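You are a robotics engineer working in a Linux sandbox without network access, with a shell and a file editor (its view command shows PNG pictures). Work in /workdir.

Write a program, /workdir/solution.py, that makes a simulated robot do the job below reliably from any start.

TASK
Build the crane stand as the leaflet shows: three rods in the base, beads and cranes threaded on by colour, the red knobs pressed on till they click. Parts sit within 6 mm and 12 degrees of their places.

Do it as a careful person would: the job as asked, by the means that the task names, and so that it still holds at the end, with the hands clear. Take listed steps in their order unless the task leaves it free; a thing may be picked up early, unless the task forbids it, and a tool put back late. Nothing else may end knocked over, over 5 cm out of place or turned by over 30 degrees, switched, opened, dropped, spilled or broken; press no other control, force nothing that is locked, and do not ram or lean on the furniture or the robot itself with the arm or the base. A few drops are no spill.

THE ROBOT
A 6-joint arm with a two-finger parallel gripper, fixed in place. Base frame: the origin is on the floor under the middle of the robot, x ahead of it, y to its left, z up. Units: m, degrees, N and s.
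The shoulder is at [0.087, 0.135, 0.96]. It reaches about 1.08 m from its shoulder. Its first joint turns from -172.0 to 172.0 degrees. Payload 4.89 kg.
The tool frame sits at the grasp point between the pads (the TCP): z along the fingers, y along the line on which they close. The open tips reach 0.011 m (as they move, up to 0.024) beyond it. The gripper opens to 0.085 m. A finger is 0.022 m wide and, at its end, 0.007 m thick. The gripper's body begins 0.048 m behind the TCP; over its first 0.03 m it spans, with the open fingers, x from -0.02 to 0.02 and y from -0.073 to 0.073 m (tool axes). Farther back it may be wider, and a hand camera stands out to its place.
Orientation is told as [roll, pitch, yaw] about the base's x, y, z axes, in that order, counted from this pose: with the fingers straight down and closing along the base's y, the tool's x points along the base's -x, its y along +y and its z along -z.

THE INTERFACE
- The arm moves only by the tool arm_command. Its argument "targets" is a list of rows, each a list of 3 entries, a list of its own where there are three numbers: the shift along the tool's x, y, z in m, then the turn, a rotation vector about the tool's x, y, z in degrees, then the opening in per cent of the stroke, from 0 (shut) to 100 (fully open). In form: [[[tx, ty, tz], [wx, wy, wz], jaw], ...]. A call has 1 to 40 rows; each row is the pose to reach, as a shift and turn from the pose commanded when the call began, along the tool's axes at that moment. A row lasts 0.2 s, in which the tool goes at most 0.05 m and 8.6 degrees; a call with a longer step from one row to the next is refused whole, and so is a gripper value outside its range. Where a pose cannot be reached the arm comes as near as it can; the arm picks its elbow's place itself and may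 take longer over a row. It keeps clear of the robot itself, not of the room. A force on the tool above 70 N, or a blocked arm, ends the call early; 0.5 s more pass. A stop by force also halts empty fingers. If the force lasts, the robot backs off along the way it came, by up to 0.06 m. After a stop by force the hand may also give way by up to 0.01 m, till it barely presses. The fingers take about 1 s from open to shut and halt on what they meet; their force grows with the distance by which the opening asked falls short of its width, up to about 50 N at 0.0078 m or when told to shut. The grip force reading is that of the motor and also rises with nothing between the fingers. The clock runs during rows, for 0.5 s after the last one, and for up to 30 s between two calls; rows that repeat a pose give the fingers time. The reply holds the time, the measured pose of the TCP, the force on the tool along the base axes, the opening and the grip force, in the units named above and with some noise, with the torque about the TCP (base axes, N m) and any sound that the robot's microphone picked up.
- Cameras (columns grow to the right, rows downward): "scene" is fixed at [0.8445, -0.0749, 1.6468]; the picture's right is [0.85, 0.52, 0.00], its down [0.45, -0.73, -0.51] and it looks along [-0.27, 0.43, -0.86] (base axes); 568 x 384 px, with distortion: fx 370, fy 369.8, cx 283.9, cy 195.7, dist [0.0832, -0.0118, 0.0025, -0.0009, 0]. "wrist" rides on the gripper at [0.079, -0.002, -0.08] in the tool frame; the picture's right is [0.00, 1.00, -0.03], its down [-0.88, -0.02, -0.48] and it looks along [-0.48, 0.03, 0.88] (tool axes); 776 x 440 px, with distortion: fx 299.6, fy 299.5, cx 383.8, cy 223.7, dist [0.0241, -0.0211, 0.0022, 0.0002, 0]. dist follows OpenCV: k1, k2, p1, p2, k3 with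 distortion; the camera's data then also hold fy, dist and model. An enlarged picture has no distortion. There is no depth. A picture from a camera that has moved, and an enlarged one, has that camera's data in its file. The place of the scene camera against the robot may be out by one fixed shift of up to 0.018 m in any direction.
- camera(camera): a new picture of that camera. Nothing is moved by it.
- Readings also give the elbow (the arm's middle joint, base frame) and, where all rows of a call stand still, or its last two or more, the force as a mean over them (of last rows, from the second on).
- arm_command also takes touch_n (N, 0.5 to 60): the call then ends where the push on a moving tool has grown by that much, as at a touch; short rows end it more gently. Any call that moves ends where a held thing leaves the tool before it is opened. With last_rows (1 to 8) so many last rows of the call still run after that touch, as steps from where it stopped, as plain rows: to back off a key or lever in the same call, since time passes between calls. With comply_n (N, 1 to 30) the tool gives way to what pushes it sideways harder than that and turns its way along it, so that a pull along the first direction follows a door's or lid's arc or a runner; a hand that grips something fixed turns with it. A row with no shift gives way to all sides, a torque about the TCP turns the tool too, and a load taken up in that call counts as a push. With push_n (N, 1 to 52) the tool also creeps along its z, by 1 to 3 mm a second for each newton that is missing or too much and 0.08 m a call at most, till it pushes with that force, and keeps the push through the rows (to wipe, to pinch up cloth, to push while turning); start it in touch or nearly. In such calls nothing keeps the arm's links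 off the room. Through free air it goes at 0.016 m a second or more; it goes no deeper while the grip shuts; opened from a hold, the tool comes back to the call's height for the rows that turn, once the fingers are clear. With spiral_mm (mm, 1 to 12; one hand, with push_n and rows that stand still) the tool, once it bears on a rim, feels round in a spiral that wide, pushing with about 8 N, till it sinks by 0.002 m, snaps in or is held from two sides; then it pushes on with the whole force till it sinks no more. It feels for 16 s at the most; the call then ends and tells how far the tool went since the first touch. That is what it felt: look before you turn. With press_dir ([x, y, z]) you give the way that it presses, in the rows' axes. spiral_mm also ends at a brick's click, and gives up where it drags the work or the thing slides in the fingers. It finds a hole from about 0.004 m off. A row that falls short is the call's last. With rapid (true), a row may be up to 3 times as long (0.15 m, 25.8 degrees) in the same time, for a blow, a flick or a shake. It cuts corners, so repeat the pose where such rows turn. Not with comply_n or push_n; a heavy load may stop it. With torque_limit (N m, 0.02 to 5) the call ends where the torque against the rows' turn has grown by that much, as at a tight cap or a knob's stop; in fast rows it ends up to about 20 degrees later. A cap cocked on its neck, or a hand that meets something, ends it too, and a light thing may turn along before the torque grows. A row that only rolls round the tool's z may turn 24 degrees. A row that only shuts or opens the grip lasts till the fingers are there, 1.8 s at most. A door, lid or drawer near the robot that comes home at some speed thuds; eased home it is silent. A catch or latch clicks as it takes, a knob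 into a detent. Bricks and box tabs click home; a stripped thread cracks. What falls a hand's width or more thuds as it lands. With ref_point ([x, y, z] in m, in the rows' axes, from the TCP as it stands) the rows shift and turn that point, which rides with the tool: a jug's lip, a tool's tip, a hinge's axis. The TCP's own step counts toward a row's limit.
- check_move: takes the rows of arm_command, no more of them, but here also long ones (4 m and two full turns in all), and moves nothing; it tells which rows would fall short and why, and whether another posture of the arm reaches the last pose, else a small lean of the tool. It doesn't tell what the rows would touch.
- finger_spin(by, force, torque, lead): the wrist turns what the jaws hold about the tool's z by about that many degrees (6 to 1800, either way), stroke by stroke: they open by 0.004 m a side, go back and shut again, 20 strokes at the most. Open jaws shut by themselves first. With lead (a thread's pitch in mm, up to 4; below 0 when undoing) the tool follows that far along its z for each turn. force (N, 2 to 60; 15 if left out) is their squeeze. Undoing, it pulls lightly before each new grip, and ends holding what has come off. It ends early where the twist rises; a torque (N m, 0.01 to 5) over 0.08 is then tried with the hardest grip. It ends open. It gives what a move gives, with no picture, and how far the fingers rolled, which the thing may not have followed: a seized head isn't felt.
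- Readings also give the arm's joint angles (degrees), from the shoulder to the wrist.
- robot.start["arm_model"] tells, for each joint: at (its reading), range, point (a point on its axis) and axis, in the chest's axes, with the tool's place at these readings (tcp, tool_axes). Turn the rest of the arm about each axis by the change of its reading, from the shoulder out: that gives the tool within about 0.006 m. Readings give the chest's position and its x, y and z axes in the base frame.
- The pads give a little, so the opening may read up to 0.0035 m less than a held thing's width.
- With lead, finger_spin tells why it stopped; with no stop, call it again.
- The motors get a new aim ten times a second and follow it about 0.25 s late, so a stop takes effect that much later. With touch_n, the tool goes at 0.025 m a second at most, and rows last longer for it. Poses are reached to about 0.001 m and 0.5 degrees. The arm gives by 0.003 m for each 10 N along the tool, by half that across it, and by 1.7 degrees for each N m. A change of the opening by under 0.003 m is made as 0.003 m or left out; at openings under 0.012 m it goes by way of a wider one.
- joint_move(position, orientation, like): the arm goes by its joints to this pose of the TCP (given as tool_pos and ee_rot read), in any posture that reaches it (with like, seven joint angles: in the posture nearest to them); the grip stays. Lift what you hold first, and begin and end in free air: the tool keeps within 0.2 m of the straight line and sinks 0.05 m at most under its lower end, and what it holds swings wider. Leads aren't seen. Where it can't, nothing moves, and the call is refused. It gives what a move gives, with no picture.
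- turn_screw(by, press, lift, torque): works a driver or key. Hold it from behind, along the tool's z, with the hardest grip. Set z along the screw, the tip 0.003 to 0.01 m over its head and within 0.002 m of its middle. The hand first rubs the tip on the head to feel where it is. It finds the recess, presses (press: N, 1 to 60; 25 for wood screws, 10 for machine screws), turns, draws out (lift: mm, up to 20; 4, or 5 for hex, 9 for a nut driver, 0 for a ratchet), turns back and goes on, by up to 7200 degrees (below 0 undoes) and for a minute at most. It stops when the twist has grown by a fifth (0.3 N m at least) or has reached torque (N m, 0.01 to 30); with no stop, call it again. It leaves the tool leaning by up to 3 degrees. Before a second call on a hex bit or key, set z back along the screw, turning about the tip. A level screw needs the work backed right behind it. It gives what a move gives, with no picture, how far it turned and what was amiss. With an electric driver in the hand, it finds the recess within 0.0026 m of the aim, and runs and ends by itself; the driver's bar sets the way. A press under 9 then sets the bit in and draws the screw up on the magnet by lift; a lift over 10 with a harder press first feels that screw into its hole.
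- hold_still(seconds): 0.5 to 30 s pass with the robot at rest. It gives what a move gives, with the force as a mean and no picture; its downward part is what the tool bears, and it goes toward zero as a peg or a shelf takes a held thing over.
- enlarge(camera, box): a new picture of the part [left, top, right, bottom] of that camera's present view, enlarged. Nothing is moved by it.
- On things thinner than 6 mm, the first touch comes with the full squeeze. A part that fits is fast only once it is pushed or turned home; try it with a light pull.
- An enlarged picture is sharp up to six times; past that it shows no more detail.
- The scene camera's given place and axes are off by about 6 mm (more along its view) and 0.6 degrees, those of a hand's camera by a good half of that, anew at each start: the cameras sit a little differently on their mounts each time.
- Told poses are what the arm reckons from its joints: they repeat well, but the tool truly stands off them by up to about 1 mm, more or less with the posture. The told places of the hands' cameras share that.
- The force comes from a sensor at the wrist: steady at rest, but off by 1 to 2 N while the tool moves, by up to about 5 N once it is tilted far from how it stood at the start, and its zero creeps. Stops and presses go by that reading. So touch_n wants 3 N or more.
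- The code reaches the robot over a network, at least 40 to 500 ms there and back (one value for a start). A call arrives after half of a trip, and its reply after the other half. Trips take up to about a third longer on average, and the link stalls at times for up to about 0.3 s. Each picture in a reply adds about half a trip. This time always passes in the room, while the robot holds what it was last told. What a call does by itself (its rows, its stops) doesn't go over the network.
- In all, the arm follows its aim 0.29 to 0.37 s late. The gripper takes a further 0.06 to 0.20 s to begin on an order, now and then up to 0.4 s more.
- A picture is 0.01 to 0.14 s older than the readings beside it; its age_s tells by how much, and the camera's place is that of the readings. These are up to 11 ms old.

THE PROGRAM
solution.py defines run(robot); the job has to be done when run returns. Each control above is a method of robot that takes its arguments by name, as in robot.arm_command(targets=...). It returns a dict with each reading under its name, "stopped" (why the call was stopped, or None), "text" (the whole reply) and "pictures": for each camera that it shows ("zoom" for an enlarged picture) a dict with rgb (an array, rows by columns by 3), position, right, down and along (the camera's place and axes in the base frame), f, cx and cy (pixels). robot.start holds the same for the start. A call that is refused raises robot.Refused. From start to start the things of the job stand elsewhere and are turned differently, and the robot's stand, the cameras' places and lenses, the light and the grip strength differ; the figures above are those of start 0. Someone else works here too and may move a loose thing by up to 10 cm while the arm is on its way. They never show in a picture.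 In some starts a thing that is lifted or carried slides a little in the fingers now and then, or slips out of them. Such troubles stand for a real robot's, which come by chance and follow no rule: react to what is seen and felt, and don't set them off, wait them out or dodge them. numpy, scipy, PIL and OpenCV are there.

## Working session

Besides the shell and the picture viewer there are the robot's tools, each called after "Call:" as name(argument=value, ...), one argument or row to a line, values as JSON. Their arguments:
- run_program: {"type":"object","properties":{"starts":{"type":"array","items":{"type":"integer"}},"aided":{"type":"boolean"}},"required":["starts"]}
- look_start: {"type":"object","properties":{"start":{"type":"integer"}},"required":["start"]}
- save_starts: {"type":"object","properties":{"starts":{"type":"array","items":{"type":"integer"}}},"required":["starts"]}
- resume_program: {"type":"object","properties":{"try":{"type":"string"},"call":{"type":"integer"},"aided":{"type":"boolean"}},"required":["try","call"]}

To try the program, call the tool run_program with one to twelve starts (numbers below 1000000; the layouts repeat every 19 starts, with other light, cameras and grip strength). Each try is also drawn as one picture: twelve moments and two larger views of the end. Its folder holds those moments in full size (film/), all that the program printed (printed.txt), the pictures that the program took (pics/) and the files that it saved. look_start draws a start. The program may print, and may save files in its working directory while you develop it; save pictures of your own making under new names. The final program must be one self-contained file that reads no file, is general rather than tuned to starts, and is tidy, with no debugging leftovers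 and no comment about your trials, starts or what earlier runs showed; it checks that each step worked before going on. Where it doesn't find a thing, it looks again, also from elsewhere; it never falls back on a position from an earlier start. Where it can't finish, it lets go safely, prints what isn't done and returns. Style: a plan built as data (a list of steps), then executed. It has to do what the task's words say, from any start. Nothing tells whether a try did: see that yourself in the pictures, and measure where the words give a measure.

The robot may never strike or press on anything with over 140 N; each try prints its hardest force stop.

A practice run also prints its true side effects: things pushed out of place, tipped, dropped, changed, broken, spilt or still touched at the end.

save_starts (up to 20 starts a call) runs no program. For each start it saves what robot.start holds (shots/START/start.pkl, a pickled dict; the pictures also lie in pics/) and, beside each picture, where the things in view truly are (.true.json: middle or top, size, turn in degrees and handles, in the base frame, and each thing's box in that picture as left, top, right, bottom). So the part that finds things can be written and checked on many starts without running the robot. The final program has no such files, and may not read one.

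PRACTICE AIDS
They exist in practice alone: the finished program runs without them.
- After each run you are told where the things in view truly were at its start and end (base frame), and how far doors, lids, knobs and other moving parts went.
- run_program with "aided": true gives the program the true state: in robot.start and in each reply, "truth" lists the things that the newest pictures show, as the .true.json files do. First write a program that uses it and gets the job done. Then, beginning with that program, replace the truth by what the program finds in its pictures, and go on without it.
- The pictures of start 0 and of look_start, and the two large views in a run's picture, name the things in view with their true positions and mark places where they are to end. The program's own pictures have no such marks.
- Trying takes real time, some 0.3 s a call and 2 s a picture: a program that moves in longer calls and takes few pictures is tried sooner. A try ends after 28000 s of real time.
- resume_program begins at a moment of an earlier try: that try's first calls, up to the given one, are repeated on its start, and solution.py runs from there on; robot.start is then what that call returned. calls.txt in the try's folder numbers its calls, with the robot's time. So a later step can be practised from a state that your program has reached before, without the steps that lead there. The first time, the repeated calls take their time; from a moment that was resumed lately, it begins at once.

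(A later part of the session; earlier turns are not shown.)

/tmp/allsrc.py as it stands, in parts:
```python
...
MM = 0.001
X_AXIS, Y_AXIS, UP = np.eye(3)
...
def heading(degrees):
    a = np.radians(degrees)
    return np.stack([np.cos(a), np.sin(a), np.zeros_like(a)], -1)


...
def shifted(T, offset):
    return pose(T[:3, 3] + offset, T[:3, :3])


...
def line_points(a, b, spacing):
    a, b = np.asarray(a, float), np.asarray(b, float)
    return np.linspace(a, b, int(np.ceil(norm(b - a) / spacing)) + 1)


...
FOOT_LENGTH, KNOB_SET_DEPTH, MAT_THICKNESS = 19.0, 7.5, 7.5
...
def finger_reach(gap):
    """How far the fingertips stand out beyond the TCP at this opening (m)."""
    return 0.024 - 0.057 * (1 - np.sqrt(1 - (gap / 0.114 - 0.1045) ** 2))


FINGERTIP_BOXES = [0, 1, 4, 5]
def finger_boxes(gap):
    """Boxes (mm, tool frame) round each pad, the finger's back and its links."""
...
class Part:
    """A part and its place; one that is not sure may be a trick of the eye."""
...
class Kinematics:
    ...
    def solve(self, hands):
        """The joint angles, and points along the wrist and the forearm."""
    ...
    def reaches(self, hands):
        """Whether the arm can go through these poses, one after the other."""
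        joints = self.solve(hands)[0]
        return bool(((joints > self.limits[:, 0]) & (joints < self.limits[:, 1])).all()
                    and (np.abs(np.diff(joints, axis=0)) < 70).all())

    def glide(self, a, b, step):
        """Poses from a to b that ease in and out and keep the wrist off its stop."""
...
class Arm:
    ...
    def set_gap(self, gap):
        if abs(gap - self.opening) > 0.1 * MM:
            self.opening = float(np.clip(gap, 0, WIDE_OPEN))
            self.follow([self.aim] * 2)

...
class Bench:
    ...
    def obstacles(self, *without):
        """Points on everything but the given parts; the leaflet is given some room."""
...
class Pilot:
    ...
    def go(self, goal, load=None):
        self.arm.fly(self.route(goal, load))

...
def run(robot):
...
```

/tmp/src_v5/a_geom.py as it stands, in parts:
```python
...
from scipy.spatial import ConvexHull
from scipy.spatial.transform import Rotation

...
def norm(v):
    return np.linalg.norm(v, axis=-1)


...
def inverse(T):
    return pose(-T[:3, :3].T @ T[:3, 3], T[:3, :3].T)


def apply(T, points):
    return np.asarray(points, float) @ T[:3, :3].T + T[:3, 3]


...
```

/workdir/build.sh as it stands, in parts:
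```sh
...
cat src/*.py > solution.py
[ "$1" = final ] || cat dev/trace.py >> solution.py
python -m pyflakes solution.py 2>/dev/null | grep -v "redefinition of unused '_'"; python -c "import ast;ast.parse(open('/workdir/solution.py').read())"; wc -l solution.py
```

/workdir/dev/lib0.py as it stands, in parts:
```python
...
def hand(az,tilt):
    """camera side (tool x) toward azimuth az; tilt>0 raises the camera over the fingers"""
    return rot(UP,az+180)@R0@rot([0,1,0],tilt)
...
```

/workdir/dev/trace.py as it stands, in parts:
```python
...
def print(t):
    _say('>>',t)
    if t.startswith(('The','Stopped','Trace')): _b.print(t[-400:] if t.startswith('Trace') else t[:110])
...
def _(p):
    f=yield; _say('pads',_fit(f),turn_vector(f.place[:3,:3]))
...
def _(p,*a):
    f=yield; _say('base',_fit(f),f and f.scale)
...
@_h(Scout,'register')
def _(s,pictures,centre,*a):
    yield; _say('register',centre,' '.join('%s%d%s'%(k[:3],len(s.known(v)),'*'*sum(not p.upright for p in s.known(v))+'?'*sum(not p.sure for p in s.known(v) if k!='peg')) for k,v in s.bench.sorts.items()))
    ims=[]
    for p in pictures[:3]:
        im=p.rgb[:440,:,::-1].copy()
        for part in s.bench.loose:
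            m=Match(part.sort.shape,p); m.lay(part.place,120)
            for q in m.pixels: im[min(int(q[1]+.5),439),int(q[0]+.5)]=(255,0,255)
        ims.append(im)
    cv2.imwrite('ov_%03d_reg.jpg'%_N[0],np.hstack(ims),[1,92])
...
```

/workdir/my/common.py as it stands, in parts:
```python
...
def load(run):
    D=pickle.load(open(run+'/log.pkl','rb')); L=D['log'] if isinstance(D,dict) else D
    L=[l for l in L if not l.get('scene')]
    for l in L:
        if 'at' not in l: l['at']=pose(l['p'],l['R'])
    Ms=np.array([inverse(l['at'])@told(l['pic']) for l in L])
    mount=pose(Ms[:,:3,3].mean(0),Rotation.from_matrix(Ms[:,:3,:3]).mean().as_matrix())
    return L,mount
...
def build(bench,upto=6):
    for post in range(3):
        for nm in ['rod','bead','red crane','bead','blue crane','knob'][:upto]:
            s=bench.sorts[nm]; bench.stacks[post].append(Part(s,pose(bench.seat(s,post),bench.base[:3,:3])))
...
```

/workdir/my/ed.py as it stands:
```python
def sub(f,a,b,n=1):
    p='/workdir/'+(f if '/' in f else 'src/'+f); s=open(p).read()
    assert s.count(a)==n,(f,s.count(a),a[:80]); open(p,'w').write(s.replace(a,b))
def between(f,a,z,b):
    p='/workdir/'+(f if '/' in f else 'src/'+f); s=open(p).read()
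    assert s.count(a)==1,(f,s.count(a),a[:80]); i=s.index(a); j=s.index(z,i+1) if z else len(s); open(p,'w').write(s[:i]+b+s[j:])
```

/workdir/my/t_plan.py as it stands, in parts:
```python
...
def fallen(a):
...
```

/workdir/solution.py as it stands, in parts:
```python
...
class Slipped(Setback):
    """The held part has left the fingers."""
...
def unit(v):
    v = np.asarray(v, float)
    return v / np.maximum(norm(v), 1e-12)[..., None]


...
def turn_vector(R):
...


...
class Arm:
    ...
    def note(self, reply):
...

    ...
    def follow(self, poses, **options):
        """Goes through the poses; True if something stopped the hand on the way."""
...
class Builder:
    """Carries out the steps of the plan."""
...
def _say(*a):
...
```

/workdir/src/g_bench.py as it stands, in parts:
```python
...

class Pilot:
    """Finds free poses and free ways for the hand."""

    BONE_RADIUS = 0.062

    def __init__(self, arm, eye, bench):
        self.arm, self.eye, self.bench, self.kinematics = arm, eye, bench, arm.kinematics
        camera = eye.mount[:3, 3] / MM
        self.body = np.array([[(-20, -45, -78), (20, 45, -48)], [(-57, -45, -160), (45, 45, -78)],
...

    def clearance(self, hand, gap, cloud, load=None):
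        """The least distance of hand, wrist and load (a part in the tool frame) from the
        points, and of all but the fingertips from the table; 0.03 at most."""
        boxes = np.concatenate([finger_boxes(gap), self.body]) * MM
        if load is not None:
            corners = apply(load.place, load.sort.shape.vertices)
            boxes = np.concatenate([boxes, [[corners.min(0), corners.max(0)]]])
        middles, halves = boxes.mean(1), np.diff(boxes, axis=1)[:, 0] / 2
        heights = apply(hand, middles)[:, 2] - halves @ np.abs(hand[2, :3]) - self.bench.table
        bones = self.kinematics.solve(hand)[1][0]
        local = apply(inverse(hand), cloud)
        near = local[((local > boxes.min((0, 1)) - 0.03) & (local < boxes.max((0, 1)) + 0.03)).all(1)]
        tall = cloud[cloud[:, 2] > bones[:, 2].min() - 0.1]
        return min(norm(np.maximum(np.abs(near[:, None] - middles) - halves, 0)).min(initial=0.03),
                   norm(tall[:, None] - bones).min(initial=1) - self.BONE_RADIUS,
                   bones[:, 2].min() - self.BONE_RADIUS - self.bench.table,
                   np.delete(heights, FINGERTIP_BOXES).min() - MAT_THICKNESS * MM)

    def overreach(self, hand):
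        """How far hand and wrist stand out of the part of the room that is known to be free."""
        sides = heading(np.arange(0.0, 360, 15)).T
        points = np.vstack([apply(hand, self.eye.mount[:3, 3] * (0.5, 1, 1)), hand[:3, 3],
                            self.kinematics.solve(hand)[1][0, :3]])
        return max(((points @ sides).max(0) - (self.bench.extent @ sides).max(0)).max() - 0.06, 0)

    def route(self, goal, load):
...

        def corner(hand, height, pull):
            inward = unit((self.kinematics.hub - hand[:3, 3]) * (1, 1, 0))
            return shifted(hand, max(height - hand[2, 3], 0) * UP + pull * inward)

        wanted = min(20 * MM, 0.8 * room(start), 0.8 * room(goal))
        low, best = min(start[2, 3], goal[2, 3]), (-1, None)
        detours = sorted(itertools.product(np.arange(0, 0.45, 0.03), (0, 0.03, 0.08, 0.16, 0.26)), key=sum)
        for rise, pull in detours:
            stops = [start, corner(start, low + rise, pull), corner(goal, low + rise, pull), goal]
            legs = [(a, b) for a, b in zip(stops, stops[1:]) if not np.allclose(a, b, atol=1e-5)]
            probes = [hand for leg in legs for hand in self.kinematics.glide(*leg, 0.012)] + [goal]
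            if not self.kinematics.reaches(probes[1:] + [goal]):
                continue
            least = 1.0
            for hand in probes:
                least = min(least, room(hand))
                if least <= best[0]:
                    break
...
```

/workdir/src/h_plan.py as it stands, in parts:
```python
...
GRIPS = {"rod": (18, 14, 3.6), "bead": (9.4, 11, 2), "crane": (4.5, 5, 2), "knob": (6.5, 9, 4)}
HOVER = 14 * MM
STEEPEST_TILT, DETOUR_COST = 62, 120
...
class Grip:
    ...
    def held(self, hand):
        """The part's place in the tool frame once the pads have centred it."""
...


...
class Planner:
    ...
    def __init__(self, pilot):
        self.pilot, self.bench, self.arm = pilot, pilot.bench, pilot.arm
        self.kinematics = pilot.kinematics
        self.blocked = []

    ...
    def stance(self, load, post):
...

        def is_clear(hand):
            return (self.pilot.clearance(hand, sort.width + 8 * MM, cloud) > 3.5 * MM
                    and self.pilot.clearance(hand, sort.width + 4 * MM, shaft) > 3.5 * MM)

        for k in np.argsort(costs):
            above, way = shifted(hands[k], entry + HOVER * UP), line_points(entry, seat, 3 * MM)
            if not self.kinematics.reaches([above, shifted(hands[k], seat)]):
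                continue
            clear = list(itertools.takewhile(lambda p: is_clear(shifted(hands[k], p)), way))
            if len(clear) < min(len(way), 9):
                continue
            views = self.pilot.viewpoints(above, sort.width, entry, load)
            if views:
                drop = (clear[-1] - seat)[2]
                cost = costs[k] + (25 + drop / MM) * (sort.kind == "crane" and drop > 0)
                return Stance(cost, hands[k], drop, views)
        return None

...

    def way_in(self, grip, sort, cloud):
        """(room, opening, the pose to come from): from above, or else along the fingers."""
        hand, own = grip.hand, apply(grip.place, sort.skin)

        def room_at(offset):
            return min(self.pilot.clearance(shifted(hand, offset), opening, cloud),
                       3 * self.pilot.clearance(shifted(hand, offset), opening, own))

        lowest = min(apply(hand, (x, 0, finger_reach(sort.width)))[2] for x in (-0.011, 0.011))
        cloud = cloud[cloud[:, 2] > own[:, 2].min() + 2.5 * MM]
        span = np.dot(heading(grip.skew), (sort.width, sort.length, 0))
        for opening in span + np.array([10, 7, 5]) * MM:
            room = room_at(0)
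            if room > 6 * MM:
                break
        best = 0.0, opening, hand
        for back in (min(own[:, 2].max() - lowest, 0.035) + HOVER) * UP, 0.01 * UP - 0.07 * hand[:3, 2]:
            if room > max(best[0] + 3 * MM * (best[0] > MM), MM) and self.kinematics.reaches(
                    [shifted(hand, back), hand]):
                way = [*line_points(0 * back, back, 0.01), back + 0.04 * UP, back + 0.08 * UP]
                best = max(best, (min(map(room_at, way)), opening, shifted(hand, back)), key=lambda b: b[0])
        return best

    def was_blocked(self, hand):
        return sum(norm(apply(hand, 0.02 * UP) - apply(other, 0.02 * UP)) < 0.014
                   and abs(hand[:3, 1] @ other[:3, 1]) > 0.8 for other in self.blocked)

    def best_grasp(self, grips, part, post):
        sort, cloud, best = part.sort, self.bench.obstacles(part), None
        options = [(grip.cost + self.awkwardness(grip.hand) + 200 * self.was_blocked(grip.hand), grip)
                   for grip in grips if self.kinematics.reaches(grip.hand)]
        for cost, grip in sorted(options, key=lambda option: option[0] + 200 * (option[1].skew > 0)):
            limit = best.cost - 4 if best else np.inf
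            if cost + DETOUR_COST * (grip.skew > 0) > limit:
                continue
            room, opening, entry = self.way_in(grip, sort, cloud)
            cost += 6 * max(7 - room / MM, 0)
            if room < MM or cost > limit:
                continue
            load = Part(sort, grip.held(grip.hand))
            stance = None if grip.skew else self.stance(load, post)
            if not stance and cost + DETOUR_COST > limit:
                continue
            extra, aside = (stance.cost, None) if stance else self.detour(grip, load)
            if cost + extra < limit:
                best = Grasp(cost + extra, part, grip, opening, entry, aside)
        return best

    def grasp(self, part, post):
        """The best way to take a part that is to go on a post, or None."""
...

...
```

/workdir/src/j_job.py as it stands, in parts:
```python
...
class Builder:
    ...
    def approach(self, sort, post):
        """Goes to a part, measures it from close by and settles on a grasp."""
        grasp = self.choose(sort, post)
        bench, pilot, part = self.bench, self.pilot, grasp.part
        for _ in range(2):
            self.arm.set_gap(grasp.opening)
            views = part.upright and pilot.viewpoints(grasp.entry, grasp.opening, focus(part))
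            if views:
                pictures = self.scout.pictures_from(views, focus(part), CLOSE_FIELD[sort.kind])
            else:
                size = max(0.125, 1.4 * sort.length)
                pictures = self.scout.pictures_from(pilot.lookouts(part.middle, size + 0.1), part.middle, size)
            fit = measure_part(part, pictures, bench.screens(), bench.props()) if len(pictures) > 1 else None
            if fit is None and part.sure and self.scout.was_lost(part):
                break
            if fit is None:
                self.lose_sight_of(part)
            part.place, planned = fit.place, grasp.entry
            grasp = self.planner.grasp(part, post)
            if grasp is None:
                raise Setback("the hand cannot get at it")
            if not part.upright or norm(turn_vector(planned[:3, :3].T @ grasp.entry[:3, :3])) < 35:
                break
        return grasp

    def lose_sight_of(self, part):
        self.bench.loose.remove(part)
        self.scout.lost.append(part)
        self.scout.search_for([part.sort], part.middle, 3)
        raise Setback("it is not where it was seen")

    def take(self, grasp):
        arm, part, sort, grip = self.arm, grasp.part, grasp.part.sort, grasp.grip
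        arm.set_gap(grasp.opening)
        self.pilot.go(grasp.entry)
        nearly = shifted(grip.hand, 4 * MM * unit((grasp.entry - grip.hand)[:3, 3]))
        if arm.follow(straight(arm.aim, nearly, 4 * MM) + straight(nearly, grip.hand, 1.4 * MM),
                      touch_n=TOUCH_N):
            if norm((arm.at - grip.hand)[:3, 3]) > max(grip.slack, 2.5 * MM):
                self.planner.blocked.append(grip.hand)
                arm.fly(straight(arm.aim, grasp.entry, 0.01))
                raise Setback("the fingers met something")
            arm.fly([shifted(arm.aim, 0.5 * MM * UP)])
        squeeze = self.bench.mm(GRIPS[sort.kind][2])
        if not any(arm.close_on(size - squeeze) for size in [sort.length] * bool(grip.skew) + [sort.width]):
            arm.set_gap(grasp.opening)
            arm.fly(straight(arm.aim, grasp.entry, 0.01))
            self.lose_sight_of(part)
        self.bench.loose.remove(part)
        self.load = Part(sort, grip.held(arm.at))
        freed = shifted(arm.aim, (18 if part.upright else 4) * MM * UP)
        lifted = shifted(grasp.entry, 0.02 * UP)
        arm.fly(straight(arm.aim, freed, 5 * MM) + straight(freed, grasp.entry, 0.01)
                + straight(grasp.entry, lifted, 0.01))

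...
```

```bash
cd /workdir/my && export OMP_NUM_THREADS=1 OPENBLAS_NUM_THREADS=1; python - <<'E'
from ed import *
between('h_plan.py','''        best = 0.0, opening, hand''','''    def was_blocked''','''        above = (min(own[:, 2].max() - lowest, 0.035) + HOVER) * UP
        for back in above, 0.01 * UP - 0.07 * hand[:3, 2]:
            if room > MM and self.kinematics.reaches([shifted(hand, back + LIFT * UP), hand]):
                way = [*line_points(0 * back, back, 0.01), back + 0.04 * UP, back + 0.08 * UP]
                least = min(map(room_at, way))
                if least > np.clip(room / 2, MM, 4 * MM):
                    return least, opening, shifted(hand, back)
        return 0.0, opening, hand

''')
sub('h_plan.py',"HOVER = 14 * MM","HOVER, LIFT = 14 * MM, 20 * MM")
sub('j_job.py',"shifted(grasp.entry, 0.02 * UP)","shifted(grasp.entry, LIFT * UP)")
E
time python t_plan.py rod,bead,knob,crane 60
```

```text
rod {'direct-noroute': 34, 'lying': 16, 'direct': 5, 'NONE': 2, 'lying-noroute': 3} time [1.44 2.7  3.47]
   direct-noroute 0 step2 at [258.  66. -25.] lean 91 yaw -17 r 0.80
   direct-noroute 1 step1 at [294.  58. -24.] lean 91 yaw -156 r 0.76
   direct-noroute 2 step2 at [229.  77. -23.] lean 91 yaw 19 r 0.53
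   direct-noroute 3 step2 at [434.  69. -24.] lean 91 yaw -108 r 0.95
   NONE 6 step1 at [309.  82. -25.] lean 91 yaw 90 r 0.98
   direct-noroute 8 step2 at [160.  83. -23.] lean 91 yaw 125 r 0.82
   direct-noroute 10 step2 at [191. 182. -23.] lean 91 yaw 13 r 0.88
   direct-noroute 11 step0 at [   5. -121.  -23.] lean 91 yaw -53 r 0.75
   direct-noroute 14 step0 at [-15. 153. -24.] lean 91 yaw -18 r 0.85
   direct-noroute 15 step2 at [ 28. 193. -24.] lean 91 yaw -167 r 0.70
   lying-noroute 16 step1 at [-111.  317.  -23.] lean 91 yaw -162 r 0.94
   direct-noroute 18 step2 at [237. 184. -23.] lean 91 yaw -68 r 0.85
   direct-noroute 19 step1 at [280.  96. -25.] lean 91 yaw -52 r 0.84
   direct-noroute 20 step2 at [199.  94. -24.] lean 91 yaw 76 r 0.76
   direct-noroute 22 step2 at [390.  81. -24.] lean 91 yaw -100 r 0.93
   direct-noroute 23 step0 at [ -58. -138.  -24.] lean 91 yaw -106 r 0.58
   NONE 25 step1 at [240. 142. -25.] lean 91 yaw -60 r 0.98
   lying-noroute 26 step2 at [8. 4. 3.] lean 91 yaw -27 r 0.57
   direct-noroute 28 step1 at [ 191. -162.  -24.] lean 91 yaw 107 r 0.85
   direct-noroute 29 step2 at [165.  68. -23.] lean 91 yaw 83 r 0.77
   direct-noroute 30 step0 at [  27. -120.  -23.] lean 91 yaw -111 r 0.77
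   direct-noroute 32 step2 at [151. -86. -24.] lean 91 yaw -32 r 0.75
   direct-noroute 33 step2 at [152. 187. -24.] lean 91 yaw -142 r 0.87
   lying-noroute 35 step0 at [-120.   54.  -23.] lean 91 yaw -170 r 0.88
   direct-noroute 37 step0 at [ 87. 144. -23.] lean 91 yaw 33 r 0.86
   direct-noroute 39 step2 at [209.  54. -24.] lean 91 yaw -33 r 0.73
   direct-noroute 40 step1 at [ 10. 121. -23.] lean 91 yaw 89 r 0.73
   direct-noroute 41 step1 at [182.  47. -24.] lean 91 yaw 166 r 0.82
   direct-noroute 45 step2 at [-39. 306. -24.] lean 91 yaw 0 r 0.72
   direct-noroute 46 step1 at [ 88. 106. -23.] lean 91 yaw -141 r 0.82
   direct-noroute 47 step0 at [ -37. -158.  -24.] lean 91 yaw 104 r 0.63
   direct-noroute 48 step0 at [-61. 110. -23.] lean 91 yaw 26 r 0.89
   direct-noroute 49 step0 at [ -31. -166.  -23.] lean 91 yaw -23 r 0.71
   direct-noroute 50 step2 at [280. 237. -25.] lean 91 yaw -42 r 0.81
   direct-noroute 51 step1 at [ 182. -230.  -24.] lean 91 yaw -55 r 0.79
   direct-noroute 53 step2 at [-14. 224. -24.] lean 91 yaw 19 r 0.75
   direct-noroute 54 step0 at [-122.  120.  -23.] lean 91 yaw -58 r 0.89
   direct-noroute 55 step2 at [262.   5. -25.] lean 91 yaw -68 r 0.83
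   direct-noroute 59 step2 at [  38. -104.  -23.] lean 91 yaw -89 r 0.61
bead {'direct': 50, 'NONE': 3, 'skew': 3, 'lying': 4} time [ 2.01  6.13 30.53]
   NONE 3 step10 at [ 59. -12.   8.] lean 89 yaw -146 r 0.73
   NONE 43 step9 at [-93. -25.   8.] lean 89 yaw 15 r 0.67
   NONE 44 step10 at [ 18.  53. -20.] lean 89 yaw 81 r 0.79
knob {'NONE': 15, 'direct': 16, 'skew': 7, 'lying': 18, 'lying-noroute': 4} time [ 4.58 20.13 54.  ]
   NONE 0 step17 at [126.  27.   9.] lean 89 yaw -48 r 0.72
   lying-noroute 12 step16 at [  5.  50. -18.] lean 180 yaw 145 r 0.72
   NONE 13 step17 at [ 76. -16.   8.] lean 89 yaw -22 r 0.68
   NONE 16 step16 at [-73.   5.  10.] lean 180 yaw -11 r 0.83
   NONE 19 step16 at [37. -5.  9.] lean 89 yaw -117 r 0.67
   NONE 26 step17 at [46. 29.  9.] lean 89 yaw -152 r 0.54
   NONE 29 step17 at [87. 29. 10.] lean 180 yaw 71 r 0.75
   NONE 31 step16 at [51. 26. 10.] lean 0 yaw 85 r 0.68
   NONE 33 step17 at [82. 29.  8.] lean 89 yaw -91 r 0.71
   NONE 35 step15 at [-70.   5.   8.] lean 89 yaw 131 r 0.82
   NONE 38 step15 at [-91.  33.  10.] lean 180 yaw 137 r 0.70
   NONE 41 step16 at [-17.  19.   9.] lean 89 yaw -102 r 0.75
   NONE 42 step15 at [-33.  -3.   9.] lean 89 yaw -131 r 0.64
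   lying-noroute 44 step17 at [102.  59. -19.] lean 89 yaw 144 r 0.84
   NONE 45 step17 at [ 48. -25.   9.] lean 89 yaw -10 r 0.53
   NONE 46 step16 at [-31.  19.  10.] lean 180 yaw -131 r 0.71
   NONE 52 step17 at [79. -4.  8.] lean 89 yaw 78 r 0.68
   lying-noroute 56 step16 at [-41.  91. -17.] lean 180 yaw 127 r 0.87
   lying-noroute 57 step15 at [-91. 103. -18.] lean 180 yaw -139 r 0.77
crane {'NONE': 4, 'direct': 56} time [0.5  1.42 1.89]
   NONE 0 step14 at [40.  2. 17.] lean 25 yaw -154 r 0.68
   NONE 23 step6 at [-200.   70.  -10.] lean 49 yaw 110 r 0.52
   NONE 35 step6 at [-147.  -67.  -10.] lean 49 yaw 85 r 0.90
   NONE 39 step14 at [49.  9. 17.] lean 30 yaw -114 r 0.65
real	8m40.843s
user	16m5.816s
sys	0m0.732s
```

```bash
cd /workdir/my && export OMP_NUM_THREADS=1 OPENBLAS_NUM_THREADS=1; python - <<'E'
from ed import *
between('g_bench.py','    def clearance(self','    def overreach(','''    def clearance(self, hand, gap, cloud, load=None):
        """The least distance of hand, wrist and load (a part in the tool frame) from the
        points, and of all but the fingertips from the mats; 0.03 at most."""
        mats = self.bench.table + MAT_THICKNESS * MM
        distance, bottoms = box_room(hand, np.concatenate([finger_boxes(gap), self.body]) * MM, cloud)
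        bones = self.kinematics.solve(hand)[1][0]
        tall = cloud[cloud[:, 2] > bones[:, 2].min() - 0.1]
        rooms = [distance, np.delete(bottoms, FINGERTIP_BOXES).min() - mats,
                 cdist(tall, bones).min(initial=1) - self.BONE_RADIUS,
                 bones[:, 2].min() - self.BONE_RADIUS - self.bench.table]
        if load is not None:
            corners = load.sort.shape.vertices
            distance, bottoms = box_room(hand @ load.place, np.array([[corners.min(0), corners.max(0)]]), cloud)
            rooms += [distance, bottoms[0] - mats]
        return min(rooms)

''')
sub('g_bench.py','class Pilot:','''def box_room(frame, boxes, cloud):
    """The least distance (0.03 at most) of boxes in a frame from points, and each box's bottom."""
    middles, halves = boxes.mean(1), np.diff(boxes, axis=1)[:, 0] / 2
    local = apply(inverse(frame), cloud)
    point, box = np.nonzero(cdist(local, middles) < norm(halves) + 0.03)
    return (norm(np.maximum(np.abs(local[point] - middles[box]) - halves[box], 0)).min(initial=0.03),
            apply(frame, middles)[:, 2] - halves @ np.abs(frame[2, :3]))


class Pilot:''')
sub('a_geom.py','from scipy.spatial.transform','from scipy.spatial.distance import cdist\nfrom scipy.spatial.transform')
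sub('h_plan.py','''            if room > 6 * MM:
                break
''','''            if not 0 < room <= 6 * MM and (room > 0 or margin < 10):
                break
''',1) if False else None
E
python - <<'E'
import cProfile,pstats
from t_plan import *
cProfile.run("print(fallen(('knob',13)),fallen(('knob',12)))",'/tmp/p'); pstats.Stats('/tmp/p').sort_stats('cumtime').print_stats(16)
E
```

```text
('NONE', 4.109506369, '13 step17 at [ 76. -16.   8.] lean 89 yaw -22 r 0.68') ('lying-noroute', 4.061209658, '12 step16 at [  5.  50. -18.] lean 180 yaw 145 r 0.72')
Tue Jan  5 09:21:44 2027    /tmp/p

         7614595 function calls (7614333 primitive calls) in 12.662 seconds

   Ordered by: cumulative time
   List reduced from 456 to 16 due to restriction <16>

   ncalls  tottime  percall  cumtime  percall filename:lineno(function)
        1    0.000    0.000   12.665   12.665 {built-in method builtins.exec}
        1    0.001    0.001   12.664   12.664 <string>:1(<module>)
        2    0.003    0.002   12.663    6.332 /workdir/my/t_plan.py:34(fallen)
     9528    0.278    0.000    9.733    0.001 /tmp/allsrc.py:1294(clearance)
        2    0.000    0.000    8.175    4.087 /tmp/allsrc.py:1613(grasp)
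        2    0.013    0.006    8.174    4.087 /tmp/allsrc.py:1592(best_grasp)
     1085    0.103    0.000    6.851    0.006 /tmp/allsrc.py:1564(way_in)
     3296    0.011    0.000    6.703    0.002 /tmp/allsrc.py:1568(room_at)
     9681    1.478    0.000    6.297    0.001 /tmp/allsrc.py:1274(box_room)
        2    0.007    0.004    3.866    1.933 /tmp/allsrc.py:1317(route)
    13959    0.692    0.000    3.303    0.000 /tmp/allsrc.py:1026(solve)
     2925    0.002    0.000    3.071    0.001 /tmp/allsrc.py:1321(room)
    19209    3.048    0.000    3.048    0.000 {built-in method scipy.spatial._distance_pybind.cdist_euclidean}
   148382    0.096    0.000    1.275    0.000 /tmp/allsrc.py:38(norm)
```

```bash
cd /workdir/my && export OMP_NUM_THREADS=1 OPENBLAS_NUM_THREADS=1; python t_plan.py rod 60; cat > t4.py <<'E'
from t_plan import *
old=Pilot.route
def route(s,goal,load):
    try: return old(s,goal,load)
    except Setback:
        k=s.kinematics; c=s.bench.obstacles()
        print('load' if load else 'empty',s.clearance(s.arm.aim,s.arm.gap,c,load),s.clearance(goal,s.arm.gap,c,load))
        a,b=[shifted(T,(s.bench.table+.25-T[2,3])*UP) for T in (s.arm.aim,goal)]
        G=[a]+k.glide(a,b,.012); print(k.solve([s.arm.aim]+G[::len(G)//6]+[b,goal])[0].round())
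        for T in (s.arm.aim,goal): print([round(1000*s.clearance(shifted(T,z*UP),s.arm.gap,c,load)) for z in np.arange(0,.25,.02)])
        raise
Pilot.route=route
for a in sys.argv[2].split(','): print(fallen((sys.argv[1],int(a))))
E
python t4.py knob 12,44,56
```

```text
rod {'direct': 39, 'lying': 19, 'NONE': 2} time [1.73 2.96 3.83]
   NONE 6 step1 at [309.  82. -25.] lean 91 yaw 90 r 0.98
   NONE 25 step1 at [240. 142. -25.] lean 91 yaw -60 r 0.98
load 0.001946264425175897 0.021733208783678792
[[  21.   59.   45.   74.   79. -162.]
 [  21.   58.   23.   50.   79. -162.]
 [  21.   47.   42.   65.   78. -156.]
 [  23.   31.   69.   92.   82. -138.]
 [  29.   21.   87.  111.   96. -112.]
 [  38.   20.   91.  107.  117.  -82.]
 [  44.   26.   83.   83.  127.  -51.]
 [  45.   32.   75.   62.  127.  -31.]
 [  45.   33.   73.   58.  127.  -28.]
 [  45.   46.   83.   81.  127.  -28.]]
[2, 0, 7, 1, 0, 15, 30, 30, 30, 30, 30, 30, 30]
[22, 30, 30, 30, 30, 30, 30, 30, 30, 30, 30, 30, 30]
('lying-noroute', 3.495328779, '12 step16 at [  5.  50. -18.] lean 180 yaw 145 r 0.72')
('lying', 2.8411251590000006, '44 step17 at [102.  59. -19.] lean 89 yaw 144 r 0.84')
empty 0.03 0.03
[[ 22.  54.  51. 112.  81. -52.]
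 [ 22.  51.  41.  99.  81. -52.]
 [ 23.  53.  36.  95.  85. -42.]
 [ 24.  70.   0.  66.  91. -17.]
 [ 22.  71.   0.  52.  86.  11.]
 [ 16.  72.   0.  43.  69.  34.]
 [ 11.  74.   0.  45.  50.  50.]
 [  8.  63.  25.  65.  38.  61.]
 [  8.  61.  28.  67.  37.  62.]
 [  8.  68.  41.  86.  37.  62.]]
[30, 30, 30, 30, 30, 30, 30, 30, 30, 30, 30, 30, 30]
[30, 30, 30, 30, 30, 30, 30, 30, 30, 30, 30, 30, 30]
('lying-noroute', 3.4342485190000005, '56 step16 at [-41.  91. -17.] lean 180 yaw 127 r 0.87')
```

```bash
cd /workdir/my && export OMP_NUM_THREADS=1 OPENBLAS_NUM_THREADS=1; python - <<'E'
from ed import *
between('g_bench.py','        def corner(hand','            legs = [(a, b)','''        def corners(hand, height, pull, climb):
            """Up to a height and in toward the robot; straight up for as far as the climb."""
            rise, inward = max(height - hand[2, 3], 0), unit((self.kinematics.hub - hand[:3, 3]) * (1, 1, 0))
            return [hand, shifted(hand, min(rise, climb) * UP), shifted(hand, rise * UP + pull * inward)]

        wanted = min(20 * MM, 0.8 * room(start), 0.8 * room(goal))
        low, best = min(start[2, 3], goal[2, 3]), (-1, None)
        bends = [(0, 0), *itertools.product((0.03, 0.08, 0.16, 0.26), (0, 0.14))]
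        for rise, *bend in sorted(((rise, *bend) for rise in np.arange(0, 0.45, 0.03) for bend in bends), key=sum):
            stops = corners(start, low + rise, *bend) + corners(goal, low + rise, *bend)[::-1]
''')
sub('h_plan.py',"way = [*line_points(0 * back, back, 0.01), back + 0.04 * UP, back + 0.08 * UP]",
"way = [*line_points(0 * back, back, 0.01), *line_points(back, back + 0.12 * UP, 0.02)]")
sub('h_plan.py','''        for opening in span + np.array([10, 7, 5]) * MM:
            room = room_at(0)
            if room > 6 * MM:
                break
''','''        for opening in span + np.array([10, 7, 5]) * MM:
            room = room_at(0)
            if room > 6 * MM:
                break
''')
E
python t4.py knob 12,57,56; cat > ../dev/e10.py <<'E'

# dev: open the gripper on purpose while carrying, at chosen steps
_DROP={'steps':None,'armed':False}
_KINDS=__KINDS__
_old_do=Builder.do; _old_go=Pilot.go
def _do(s,step):
    if _DROP['steps'] is None:
        _DROP['rng']=rng=np.random.default_rng(int(s.bench.base[0,3]*1e6)); _DROP['n']=-1
        groups={'rod':[0,1,2],'bead1':[3,4,5],'crane1':[6,7,8],'bead2':[9,10,11],'crane2':[12,13,14],'knob':[15,16,17]}
        _DROP['steps']={int(rng.choice(groups[k])) for k in _KINDS}
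    if step.action=='put':
        _DROP['n']+=1; _DROP['armed']=_DROP['n'] in _DROP['steps']
    return _old_do(s,step)
def _go(s,goal,load=None):
    if load is None or not _DROP['armed']: return _old_go(s,goal,load)
    _DROP['armed']=False; arm=s.arm; P=s.route(goal,load); k=int(len(P)*_DROP['rng'].uniform(.45,1))
    if k>30: arm.follow(P[:k-30]); P=P[k-30:]; k=30
    P=(P+[P[-1]]*3)[:k+3]; wide=load.sort.width+0.006
    rows=[[t[:3,3].tolist(),turn_vector(t[:3,:3]).tolist(),float(100*(arm.opening if i<k else wide)/0.085)] for i,t in enumerate(inverse(arm.aim)@P)]
    arm.note(arm.robot.arm_command(targets=rows)); arm.aim=arm.at; arm.opening=wide
    _say('DROP',load.sort.name,apply(inverse(s.bench.base),arm.at[:3,3])*1000)
    raise Slipped('dropped on purpose')
Builder.do=_do; Pilot.go=_go
E
cd .. && cat > drop.sh <<'E'
#!/bin/bash
cd /workdir; ./build.sh; sed "s/__KINDS__/'$1'.split(',')/" dev/e10.py >> solution.py
E
chmod +x drop.sh; ./drop.sh rod,bead1,knob
```

```text
load 0.001946264425175897 0.021733208783678792
[[  21.   59.   45.   74.   79. -162.]
 [  21.   58.   23.   50.   79. -162.]
 [  21.   47.   42.   65.   78. -156.]
 [  23.   31.   69.   92.   82. -138.]
 [  29.   21.   87.  111.   96. -112.]
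 [  38.   20.   91.  107.  117.  -82.]
 [  44.   26.   83.   83.  127.  -51.]
 [  45.   32.   75.   62.  127.  -31.]
 [  45.   33.   73.   58.  127.  -28.]
 [  45.   46.   83.   81.  127.  -28.]]
[2, 0, 7, 1, 0, 15, 30, 30, 30, 30, 30, 30, 30]
[22, 30, 30, 30, 30, 30, 30, 30, 30, 30, 30, 30, 30]
('lying-noroute', 3.4367393589999997, '12 step16 at [  5.  50. -18.] lean 180 yaw 145 r 0.72')
empty 0.03 0.016176253499449428
[[ 28.  33.  80. 120.  80. -55.]
 [ 28.  31.  76. 113.  80. -55.]
 [ 29.  32.  72. 110.  84. -47.]
 [ 32.  39.  59.  95.  92. -26.]
 [ 32.  53.  32.  66.  91.  -3.]
 [ 29.  70.   0.  37.  80.  16.]
 [ 25.  72.   0.  30.  65.  25.]
 [ 22.  73.   0.  27.  55.  29.]
 [ 22.  73.   0.  27.  54.  30.]
 [ 22.  75.  25.  54.  54.  30.]]
[30, 30, 30, 30, 30, 30, 30, 30, 30, 30, 30, 30, 30]
[16, 19, 19, 19, 20, 30, 30, 30, 30, 30, 30, 30, 30]
('lying-noroute', 14.135209795999998, '57 step15 at [-91. 103. -18.] lean 180 yaw -139 r 0.77')
('lying', 3.5634222690000037, '56 step16 at [-41.  91. -17.] lean 180 yaw 127 r 0.87')
2307 solution.py
```

Call:
run_program(
  starts=[13,14,1002,1007],
  aided=true,
)

```text
start 13: the program ran to its end; ended at 61 s after 27 calls; force stops 0; side effects: none; picture: runs/020_start13/film.png
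truly, at the start (base frame, m): slate crane base middle [0.569, 0.34, 0.757], turned 23.0 degrees; brass rod middle [0.789, 0.161, 0.821], turned 117.0 degrees; white paper bead middle [0.701, 0.02, 0.763], turned 89.0 degrees; small red crane middle [0.436, 0.642, 0.774], turned 39.0 degrees; white paper bead middle [0.755, 0.157, 0.763], turned -130.0 degrees; small green crane middle [0.284, 0.52, 0.774], turned 39.0 degrees; brass rod middle [0.821, 0.156, 0.821], turned 79.0 degrees; white paper bead middle [0.769, -0.109, 0.763], turned 78.0 degrees; small yellow crane middle [0.432, 0.492, 0.774], turned 39.0 degrees; white paper bead middle [0.753, -0.046, 0.763], turned -77.0 degrees; small orange crane middle [0.356, 0.431, 0.774], turned 39.0 degrees; brass rod middle [0.872, 0.093, 0.821], turned 10.0 degrees; white paper bead middle [0.795, -0.068, 0.763], turned -166.0 degrees; small purple crane middle [0.507, 0.553, 0.774], turned 39.0 degrees; white paper bead middle [0.842, -0.037, 0.763], turned 176.0 degrees; small blue crane middle [0.36, 0.581, 0.774], turned 39.0 degrees
truly, at the end (base frame, m): slate crane base middle [0.569, 0.34, 0.757], turned 23.0 degrees; brass rod middle [0.789, 0.161, 0.821], turned 117.0 degrees; white paper bead middle [0.701, 0.02, 0.763], turned 89.0 degrees; small red crane middle [0.436, 0.642, 0.774], turned 39.0 degrees; white paper bead middle [0.755, 0.157, 0.763], turned -130.0 degrees; small green crane middle [0.284, 0.52, 0.774], turned 39.0 degrees; brass rod middle [0.821, 0.156, 0.821], turned 79.0 degrees; white paper bead middle [0.769, -0.109, 0.763], turned 78.0 degrees; small yellow crane middle [0.432, 0.492, 0.774], turned 39.0 degrees; white paper bead middle [0.753, -0.046, 0.763], turned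 -77.0 degrees; small orange crane middle [0.356, 0.431, 0.774], turned 39.0 degrees; brass rod middle [0.872, 0.093, 0.821], turned 10.0 degrees; white paper bead middle [0.795, -0.068, 0.763], turned -166.0 degrees; small purple crane middle [0.507, 0.553, 0.774], turned 39.0 degrees; white paper bead middle [0.842, -0.037, 0.763], turned 176.0 degrees; small blue crane middle [0.36, 0.581, 0.774], turned 39.0 degrees
^^^^^^^^^^^^^^^^^^^^^^^^^^^^^^^^^^^^^^^^^^^^^^^^^^^^^^^^^^^^^
  File "solution.py", line 1783, in search
    self.register(pictures, centre, 0.22, self.missing(sorts), fallen=True)
    ~~~~~~~~~~~~~^^^^^^^^^^^^^^^^^^^^^^^^^^^^^^^^^^^^^^^^^^^^^^^^^^^^^^^^^^
  File "solution.py", line 2229, in new
    g=after(*a,**k); next(g); r=old(*a,**k)
TypeError: _() got an unexpected keyword argument 'fallen'

start 14: the program ran to its end; ended at 56 s after 27 calls; force stops 0; side effects: none; picture: runs/020_start14/film.png
truly, at the start (base frame, m): slate crane base middle [0.659, 0.363, 0.761], turned 107.0 degrees; brass rod middle [0.883, 0.309, 0.825], turned -178.0 degrees; white paper bead middle [0.789, 0.09, 0.768], turned -9.0 degrees; small red crane middle [0.529, 0.812, 0.771], turned 43.0 degrees; white paper bead middle [0.828, 0.241, 0.768], turned 118.0 degrees; small green crane middle [0.317, 0.574, 0.779], turned 46.0 degrees; brass rod middle [0.933, 0.283, 0.825], turned 15.0 degrees; white paper bead middle [0.863, 0.159, 0.768], turned 12.0 degrees; small yellow crane middle [0.466, 0.565, 0.779], turned 46.0 degrees; white paper bead middle [0.879, 0.201, 0.768], turned -150.0 degrees; small orange crane middle [0.399, 0.495, 0.779], turned 46.0 degrees; brass rod middle [0.98, 0.233, 0.825], turned 78.0 degrees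; white paper bead middle [0.806, 0.204, 0.768], turned -137.0 degrees; small blue crane middle [0.384, 0.644, 0.779], turned 46.0 degrees; white paper bead middle [0.966, 0.162, 0.768], turned -77.0 degrees; small purple crane middle [0.614, 0.744, 0.771], turned 152.0 degrees
truly, at the end (base frame, m): slate crane base middle [0.659, 0.363, 0.761], turned 107.0 degrees; brass rod middle [0.883, 0.309, 0.825], turned -178.0 degrees; white paper bead middle [0.789, 0.09, 0.768], turned -9.0 degrees; small red crane middle [0.529, 0.812, 0.771], turned 43.0 degrees; white paper bead middle [0.828, 0.241, 0.768], turned 118.0 degrees; small green crane middle [0.317, 0.574, 0.779], turned 46.0 degrees; brass rod middle [0.933, 0.283, 0.825], turned 15.0 degrees; white paper bead middle [0.863, 0.159, 0.768], turned 12.0 degrees; small yellow crane middle [0.466, 0.565, 0.779], turned 46.0 degrees; white paper bead middle [0.879, 0.201, 0.768], turned -150.0 degrees; small orange crane middle [0.399, 0.495, 0.779], turned 46.0 degrees; brass rod middle [0.98, 0.233, 0.825], turned 78.0 degrees; white paper bead middle [0.806, 0.204, 0.768], turned -137.0 degrees; small blue crane middle [0.384, 0.644, 0.779], turned 46.0 degrees; white paper bead middle [0.966, 0.162, 0.768], turned -77.0 degrees; small purple crane middle [0.614, 0.744, 0.771], turned 152.0 degrees
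^^^^^^^^^^^^^^^^^^^^^^^^^^^^^^^^^^^^^^^^^^^^^^^^^^^^^^^^^^^^^
  File "solution.py", line 1783, in search
    self.register(pictures, centre, 0.22, self.missing(sorts), fallen=True)
    ~~~~~~~~~~~~~^^^^^^^^^^^^^^^^^^^^^^^^^^^^^^^^^^^^^^^^^^^^^^^^^^^^^^^^^^
  File "solution.py", line 2229, in new
    g=after(*a,**k); next(g); r=old(*a,**k)
TypeError: _() got an unexpected keyword argument 'fallen'

start 1002: the program ran to its end; ended at 64 s after 27 calls; force stops 0; side effects: none; picture: runs/020_start1002/film.png
truly, at the start (base frame, m): slate crane base middle [0.659, 0.363, 0.761], turned 107.0 degrees; brass rod middle [0.883, 0.309, 0.825], turned -178.0 degrees; white paper bead middle [0.789, 0.09, 0.768], turned -9.0 degrees; small red crane middle [0.529, 0.812, 0.771], turned 43.0 degrees; white paper bead middle [0.828, 0.241, 0.768], turned 118.0 degrees; small green crane middle [0.317, 0.574, 0.779], turned 46.0 degrees; brass rod middle [0.933, 0.283, 0.825], turned 15.0 degrees; white paper bead middle [0.863, 0.159, 0.768], turned 12.0 degrees; small yellow crane middle [0.466, 0.565, 0.779], turned 46.0 degrees; white paper bead middle [0.879, 0.201, 0.768], turned -150.0 degrees; small orange crane middle [0.399, 0.495, 0.779], turned 46.0 degrees; brass rod middle [0.98, 0.233, 0.825], turned 78.0 degrees; white paper bead middle [0.806, 0.204, 0.768], turned -137.0 degrees; small blue crane middle [0.384, 0.644, 0.779], turned 46.0 degrees; white paper bead middle [0.966, 0.162, 0.768], turned -77.0 degrees; small purple crane middle [0.614, 0.744, 0.771], turned 152.0 degrees
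truly, at the end (base frame, m): slate crane base middle [0.659, 0.363, 0.761], turned 107.0 degrees; brass rod middle [0.883, 0.309, 0.825], turned -178.0 degrees; white paper bead middle [0.789, 0.09, 0.768], turned -9.0 degrees; small red crane middle [0.529, 0.812, 0.771], turned 43.0 degrees; white paper bead middle [0.828, 0.241, 0.768], turned 118.0 degrees; small green crane middle [0.317, 0.574, 0.779], turned 46.0 degrees; brass rod middle [0.933, 0.283, 0.825], turned 15.0 degrees; white paper bead middle [0.863, 0.159, 0.768], turned 12.0 degrees; small yellow crane middle [0.466, 0.565, 0.779], turned 46.0 degrees; white paper bead middle [0.879, 0.201, 0.768], turned -150.0 degrees; small orange crane middle [0.399, 0.495, 0.779], turned 46.0 degrees; brass rod middle [0.98, 0.233, 0.825], turned 78.0 degrees; white paper bead middle [0.806, 0.204, 0.768], turned -137.0 degrees; small blue crane middle [0.384, 0.644, 0.779], turned 46.0 degrees; white paper bead middle [0.966, 0.162, 0.768], turned -77.0 degrees; small purple crane middle [0.614, 0.744, 0.771], turned 152.0 degrees
^^^^^^^^^^^^^^^^^^^^^^^^^^^^^^^^^^^^^^^^^^^^^^^^^^^^^^^^^^^^^
  File "solution.py", line 1783, in search
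    self.register(pictures, centre, 0.22, self.missing(sorts), fallen=True)
    ~~~~~~~~~~~~~^^^^^^^^^^^^^^^^^^^^^^^^^^^^^^^^^^^^^^^^^^^^^^^^^^^^^^^^^^
  File "solution.py", line 2229, in new
    g=after(*a,**k); next(g); r=old(*a,**k)
TypeError: _() got an unexpected keyword argument 'fallen'

start 1007: the program ran to its end; ended at 68 s after 27 calls; force stops 0; side effects: none; picture: runs/020_start1007/film.png
truly, at the start (base frame, m): slate crane base middle [0.603, 0.394, 0.754], turned -49.0 degrees; brass rod middle [0.834, 0.298, 0.822], turned -14.0 degrees; white paper bead middle [0.732, 0.181, 0.761], turned -123.0 degrees; small red crane middle [0.49, 0.753, 0.764], turned -126.0 degrees; white paper bead middle [0.725, 0.106, 0.761], turned 120.0 degrees; small purple crane middle [0.431, 0.646, 0.772], turned 47.0 degrees; brass rod middle [0.88, 0.265, 0.822], turned 66.0 degrees; white paper bead middle [0.799, 0.14, 0.761], turned -20.0 degrees; small yellow crane middle [0.362, 0.571, 0.772], turned 47.0 degrees; white paper bead middle [0.785, 0.221, 0.761], turned 8.0 degrees; small orange crane middle [0.292, 0.496, 0.772], turned 47.0 degrees; brass rod middle [0.93, 0.249, 0.822], turned 76.0 degrees; white paper bead middle [0.815, 0.105, 0.761], turned -147.0 degrees; small blue crane middle [0.274, 0.652, 0.772], turned 47.0 degrees; white paper bead middle [0.898, 0.152, 0.761], turned -79.0 degrees; small green crane middle [0.204, 0.577, 0.772], turned 47.0 degrees
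truly, at the end (base frame, m): slate crane base middle [0.603, 0.394, 0.754], turned -49.0 degrees; brass rod middle [0.834, 0.298, 0.822], turned -14.0 degrees; white paper bead middle [0.732, 0.181, 0.761], turned -123.0 degrees; small red crane middle [0.49, 0.753, 0.764], turned -126.0 degrees; white paper bead middle [0.725, 0.106, 0.761], turned 120.0 degrees; small purple crane middle [0.431, 0.646, 0.772], turned 47.0 degrees; brass rod middle [0.88, 0.265, 0.822], turned 66.0 degrees; white paper bead middle [0.799, 0.14, 0.761], turned -20.0 degrees; small yellow crane middle [0.362, 0.571, 0.772], turned 47.0 degrees; white paper bead middle [0.785, 0.221, 0.761], turned 8.0 degrees; small orange crane middle [0.292, 0.496, 0.772], turned 47.0 degrees; brass rod middle [0.93, 0.249, 0.822], turned 76.0 degrees; white paper bead middle [0.815, 0.105, 0.761], turned -147.0 degrees; small blue crane middle [0.274, 0.652, 0.772], turned 47.0 degrees; white paper bead middle [0.898, 0.152, 0.761], turned -79.0 degrees; small green crane middle [0.204, 0.577, 0.772], turned 47.0 degrees
^^^^^^^^^^^^^^^^^^^^^^^^^^^^^^^^^^^^^^^^^^^^^^^^^^^^^^^^^^^^^
  File "solution.py", line 1783, in search
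    self.register(pictures, centre, 0.22, self.missing(sorts), fallen=True)
    ~~~~~~~~~~~~~^^^^^^^^^^^^^^^^^^^^^^^^^^^^^^^^^^^^^^^^^^^^^^^^^^^^^^^^^^
  File "solution.py", line 2229, in new
    g=after(*a,**k); next(g); r=old(*a,**k)
TypeError: _() got an unexpected keyword argument 'fallen'
```

```bash
cd /workdir/my && python - <<'E'
from ed import *
sub('dev/trace.py',"def _(s,pictures,centre,*a):","def _(s,pictures,centre,*a,**k):")
between('h_plan.py','    def way_in(self','    def was_blocked','''    def way_in(self, grip, load, cloud):
        """(room, opening, the pose to come from): from above, or else along the fingers."""
        sort, hand, clearance = load.sort, grip.hand, self.pilot.clearance
        own = apply(grip.place, sort.skin)
        cloud = cloud[cloud[:, 2] > own[:, 2].min() + 2.5 * MM]

        def room_at(offset):
            there = shifted(hand, offset)
            return min(clearance(there, opening, cloud), 3 * clearance(there, opening, own))

        span = np.dot(heading(grip.skew), (sort.width, sort.length, 0))
        for opening in span + np.array([10, 7, 5]) * MM:
            room = room_at(0)
            if room > 6 * MM:
                break
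        lowest = min(apply(hand, (x, 0, finger_reach(sort.width)))[2] for x in (-0.011, 0.011))
        above = (min(own[:, 2].max() - lowest, 0.035) + HOVER) * UP
        for back in above, 0.01 * UP - 0.07 * hand[:3, 2]:
            entry = shifted(hand, back)
            if room > MM and self.kinematics.reaches([shifted(entry, LIFT * UP), hand]):
                least = min(*map(room_at, line_points(0 * back, back, 0.01)),
                            *(clearance(shifted(entry, rise * UP), opening, cloud, load)
                              for rise in np.arange(0, 0.13, 0.015)))
                if least > np.clip(room / 2, MM, 4 * MM):
                    return least, opening, entry
        return 0.0, opening, hand

''')
sub('h_plan.py','''            room, opening, entry = self.way_in(grip, sort, cloud)
''','''            load = Part(sort, grip.held(grip.hand))
            room, opening, entry = self.way_in(grip, load, cloud)
''')
sub('h_plan.py','''                continue
            load = Part(sort, grip.held(grip.hand))
            stance =''','''                continue
            stance =''')
sub('j_job.py','''        arm.set_gap(grasp.opening)
        self.pilot.go(grasp.entry)
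''','''        self.planner.tried.append(grip.hand)
        arm.set_gap(grasp.opening)
        self.pilot.go(grasp.entry)
''')
sub('j_job.py','''                self.planner.blocked.append(grip.hand)
''','')
sub('j_job.py','''        self.bench.loose.remove(part)
        self.load = Part''','''        self.planner.tried.pop()
        self.bench.loose.remove(part)
        self.load = Part''')
sub('h_plan.py',"self.blocked = []","self.tried = []")
sub('h_plan.py',"for other in self.blocked)","for other in self.tried)")
sub('h_plan.py',"def was_blocked(self, hand):\n","def failures(self, hand):\n        \"\"\"How often a grip like this one has been tried in vain.\"\"\"\n")
sub('h_plan.py',"self.was_blocked(","self.failures(")
E
cd .. && ./drop.sh rod,bead1,knob && python my/replay.py 020_start13 2>&1 | tail -3; tail -2 /tmp/rp/trace.txt | cut -c1-150; cd my; python t4.py knob 12
```

```text
2312 solution.py
[27 27s] register [0.77 0.05 0.75] rod3 bea6 kno3 rin3 peg6 red1 ora1 yel1 gre1 blu1 pur1
[27 27s] STEP put the rod (left)
('lying', 3.3407457989999996, '12 step16 at [  5.  50. -18.] lean 180 yaw 145 r 0.72')
```

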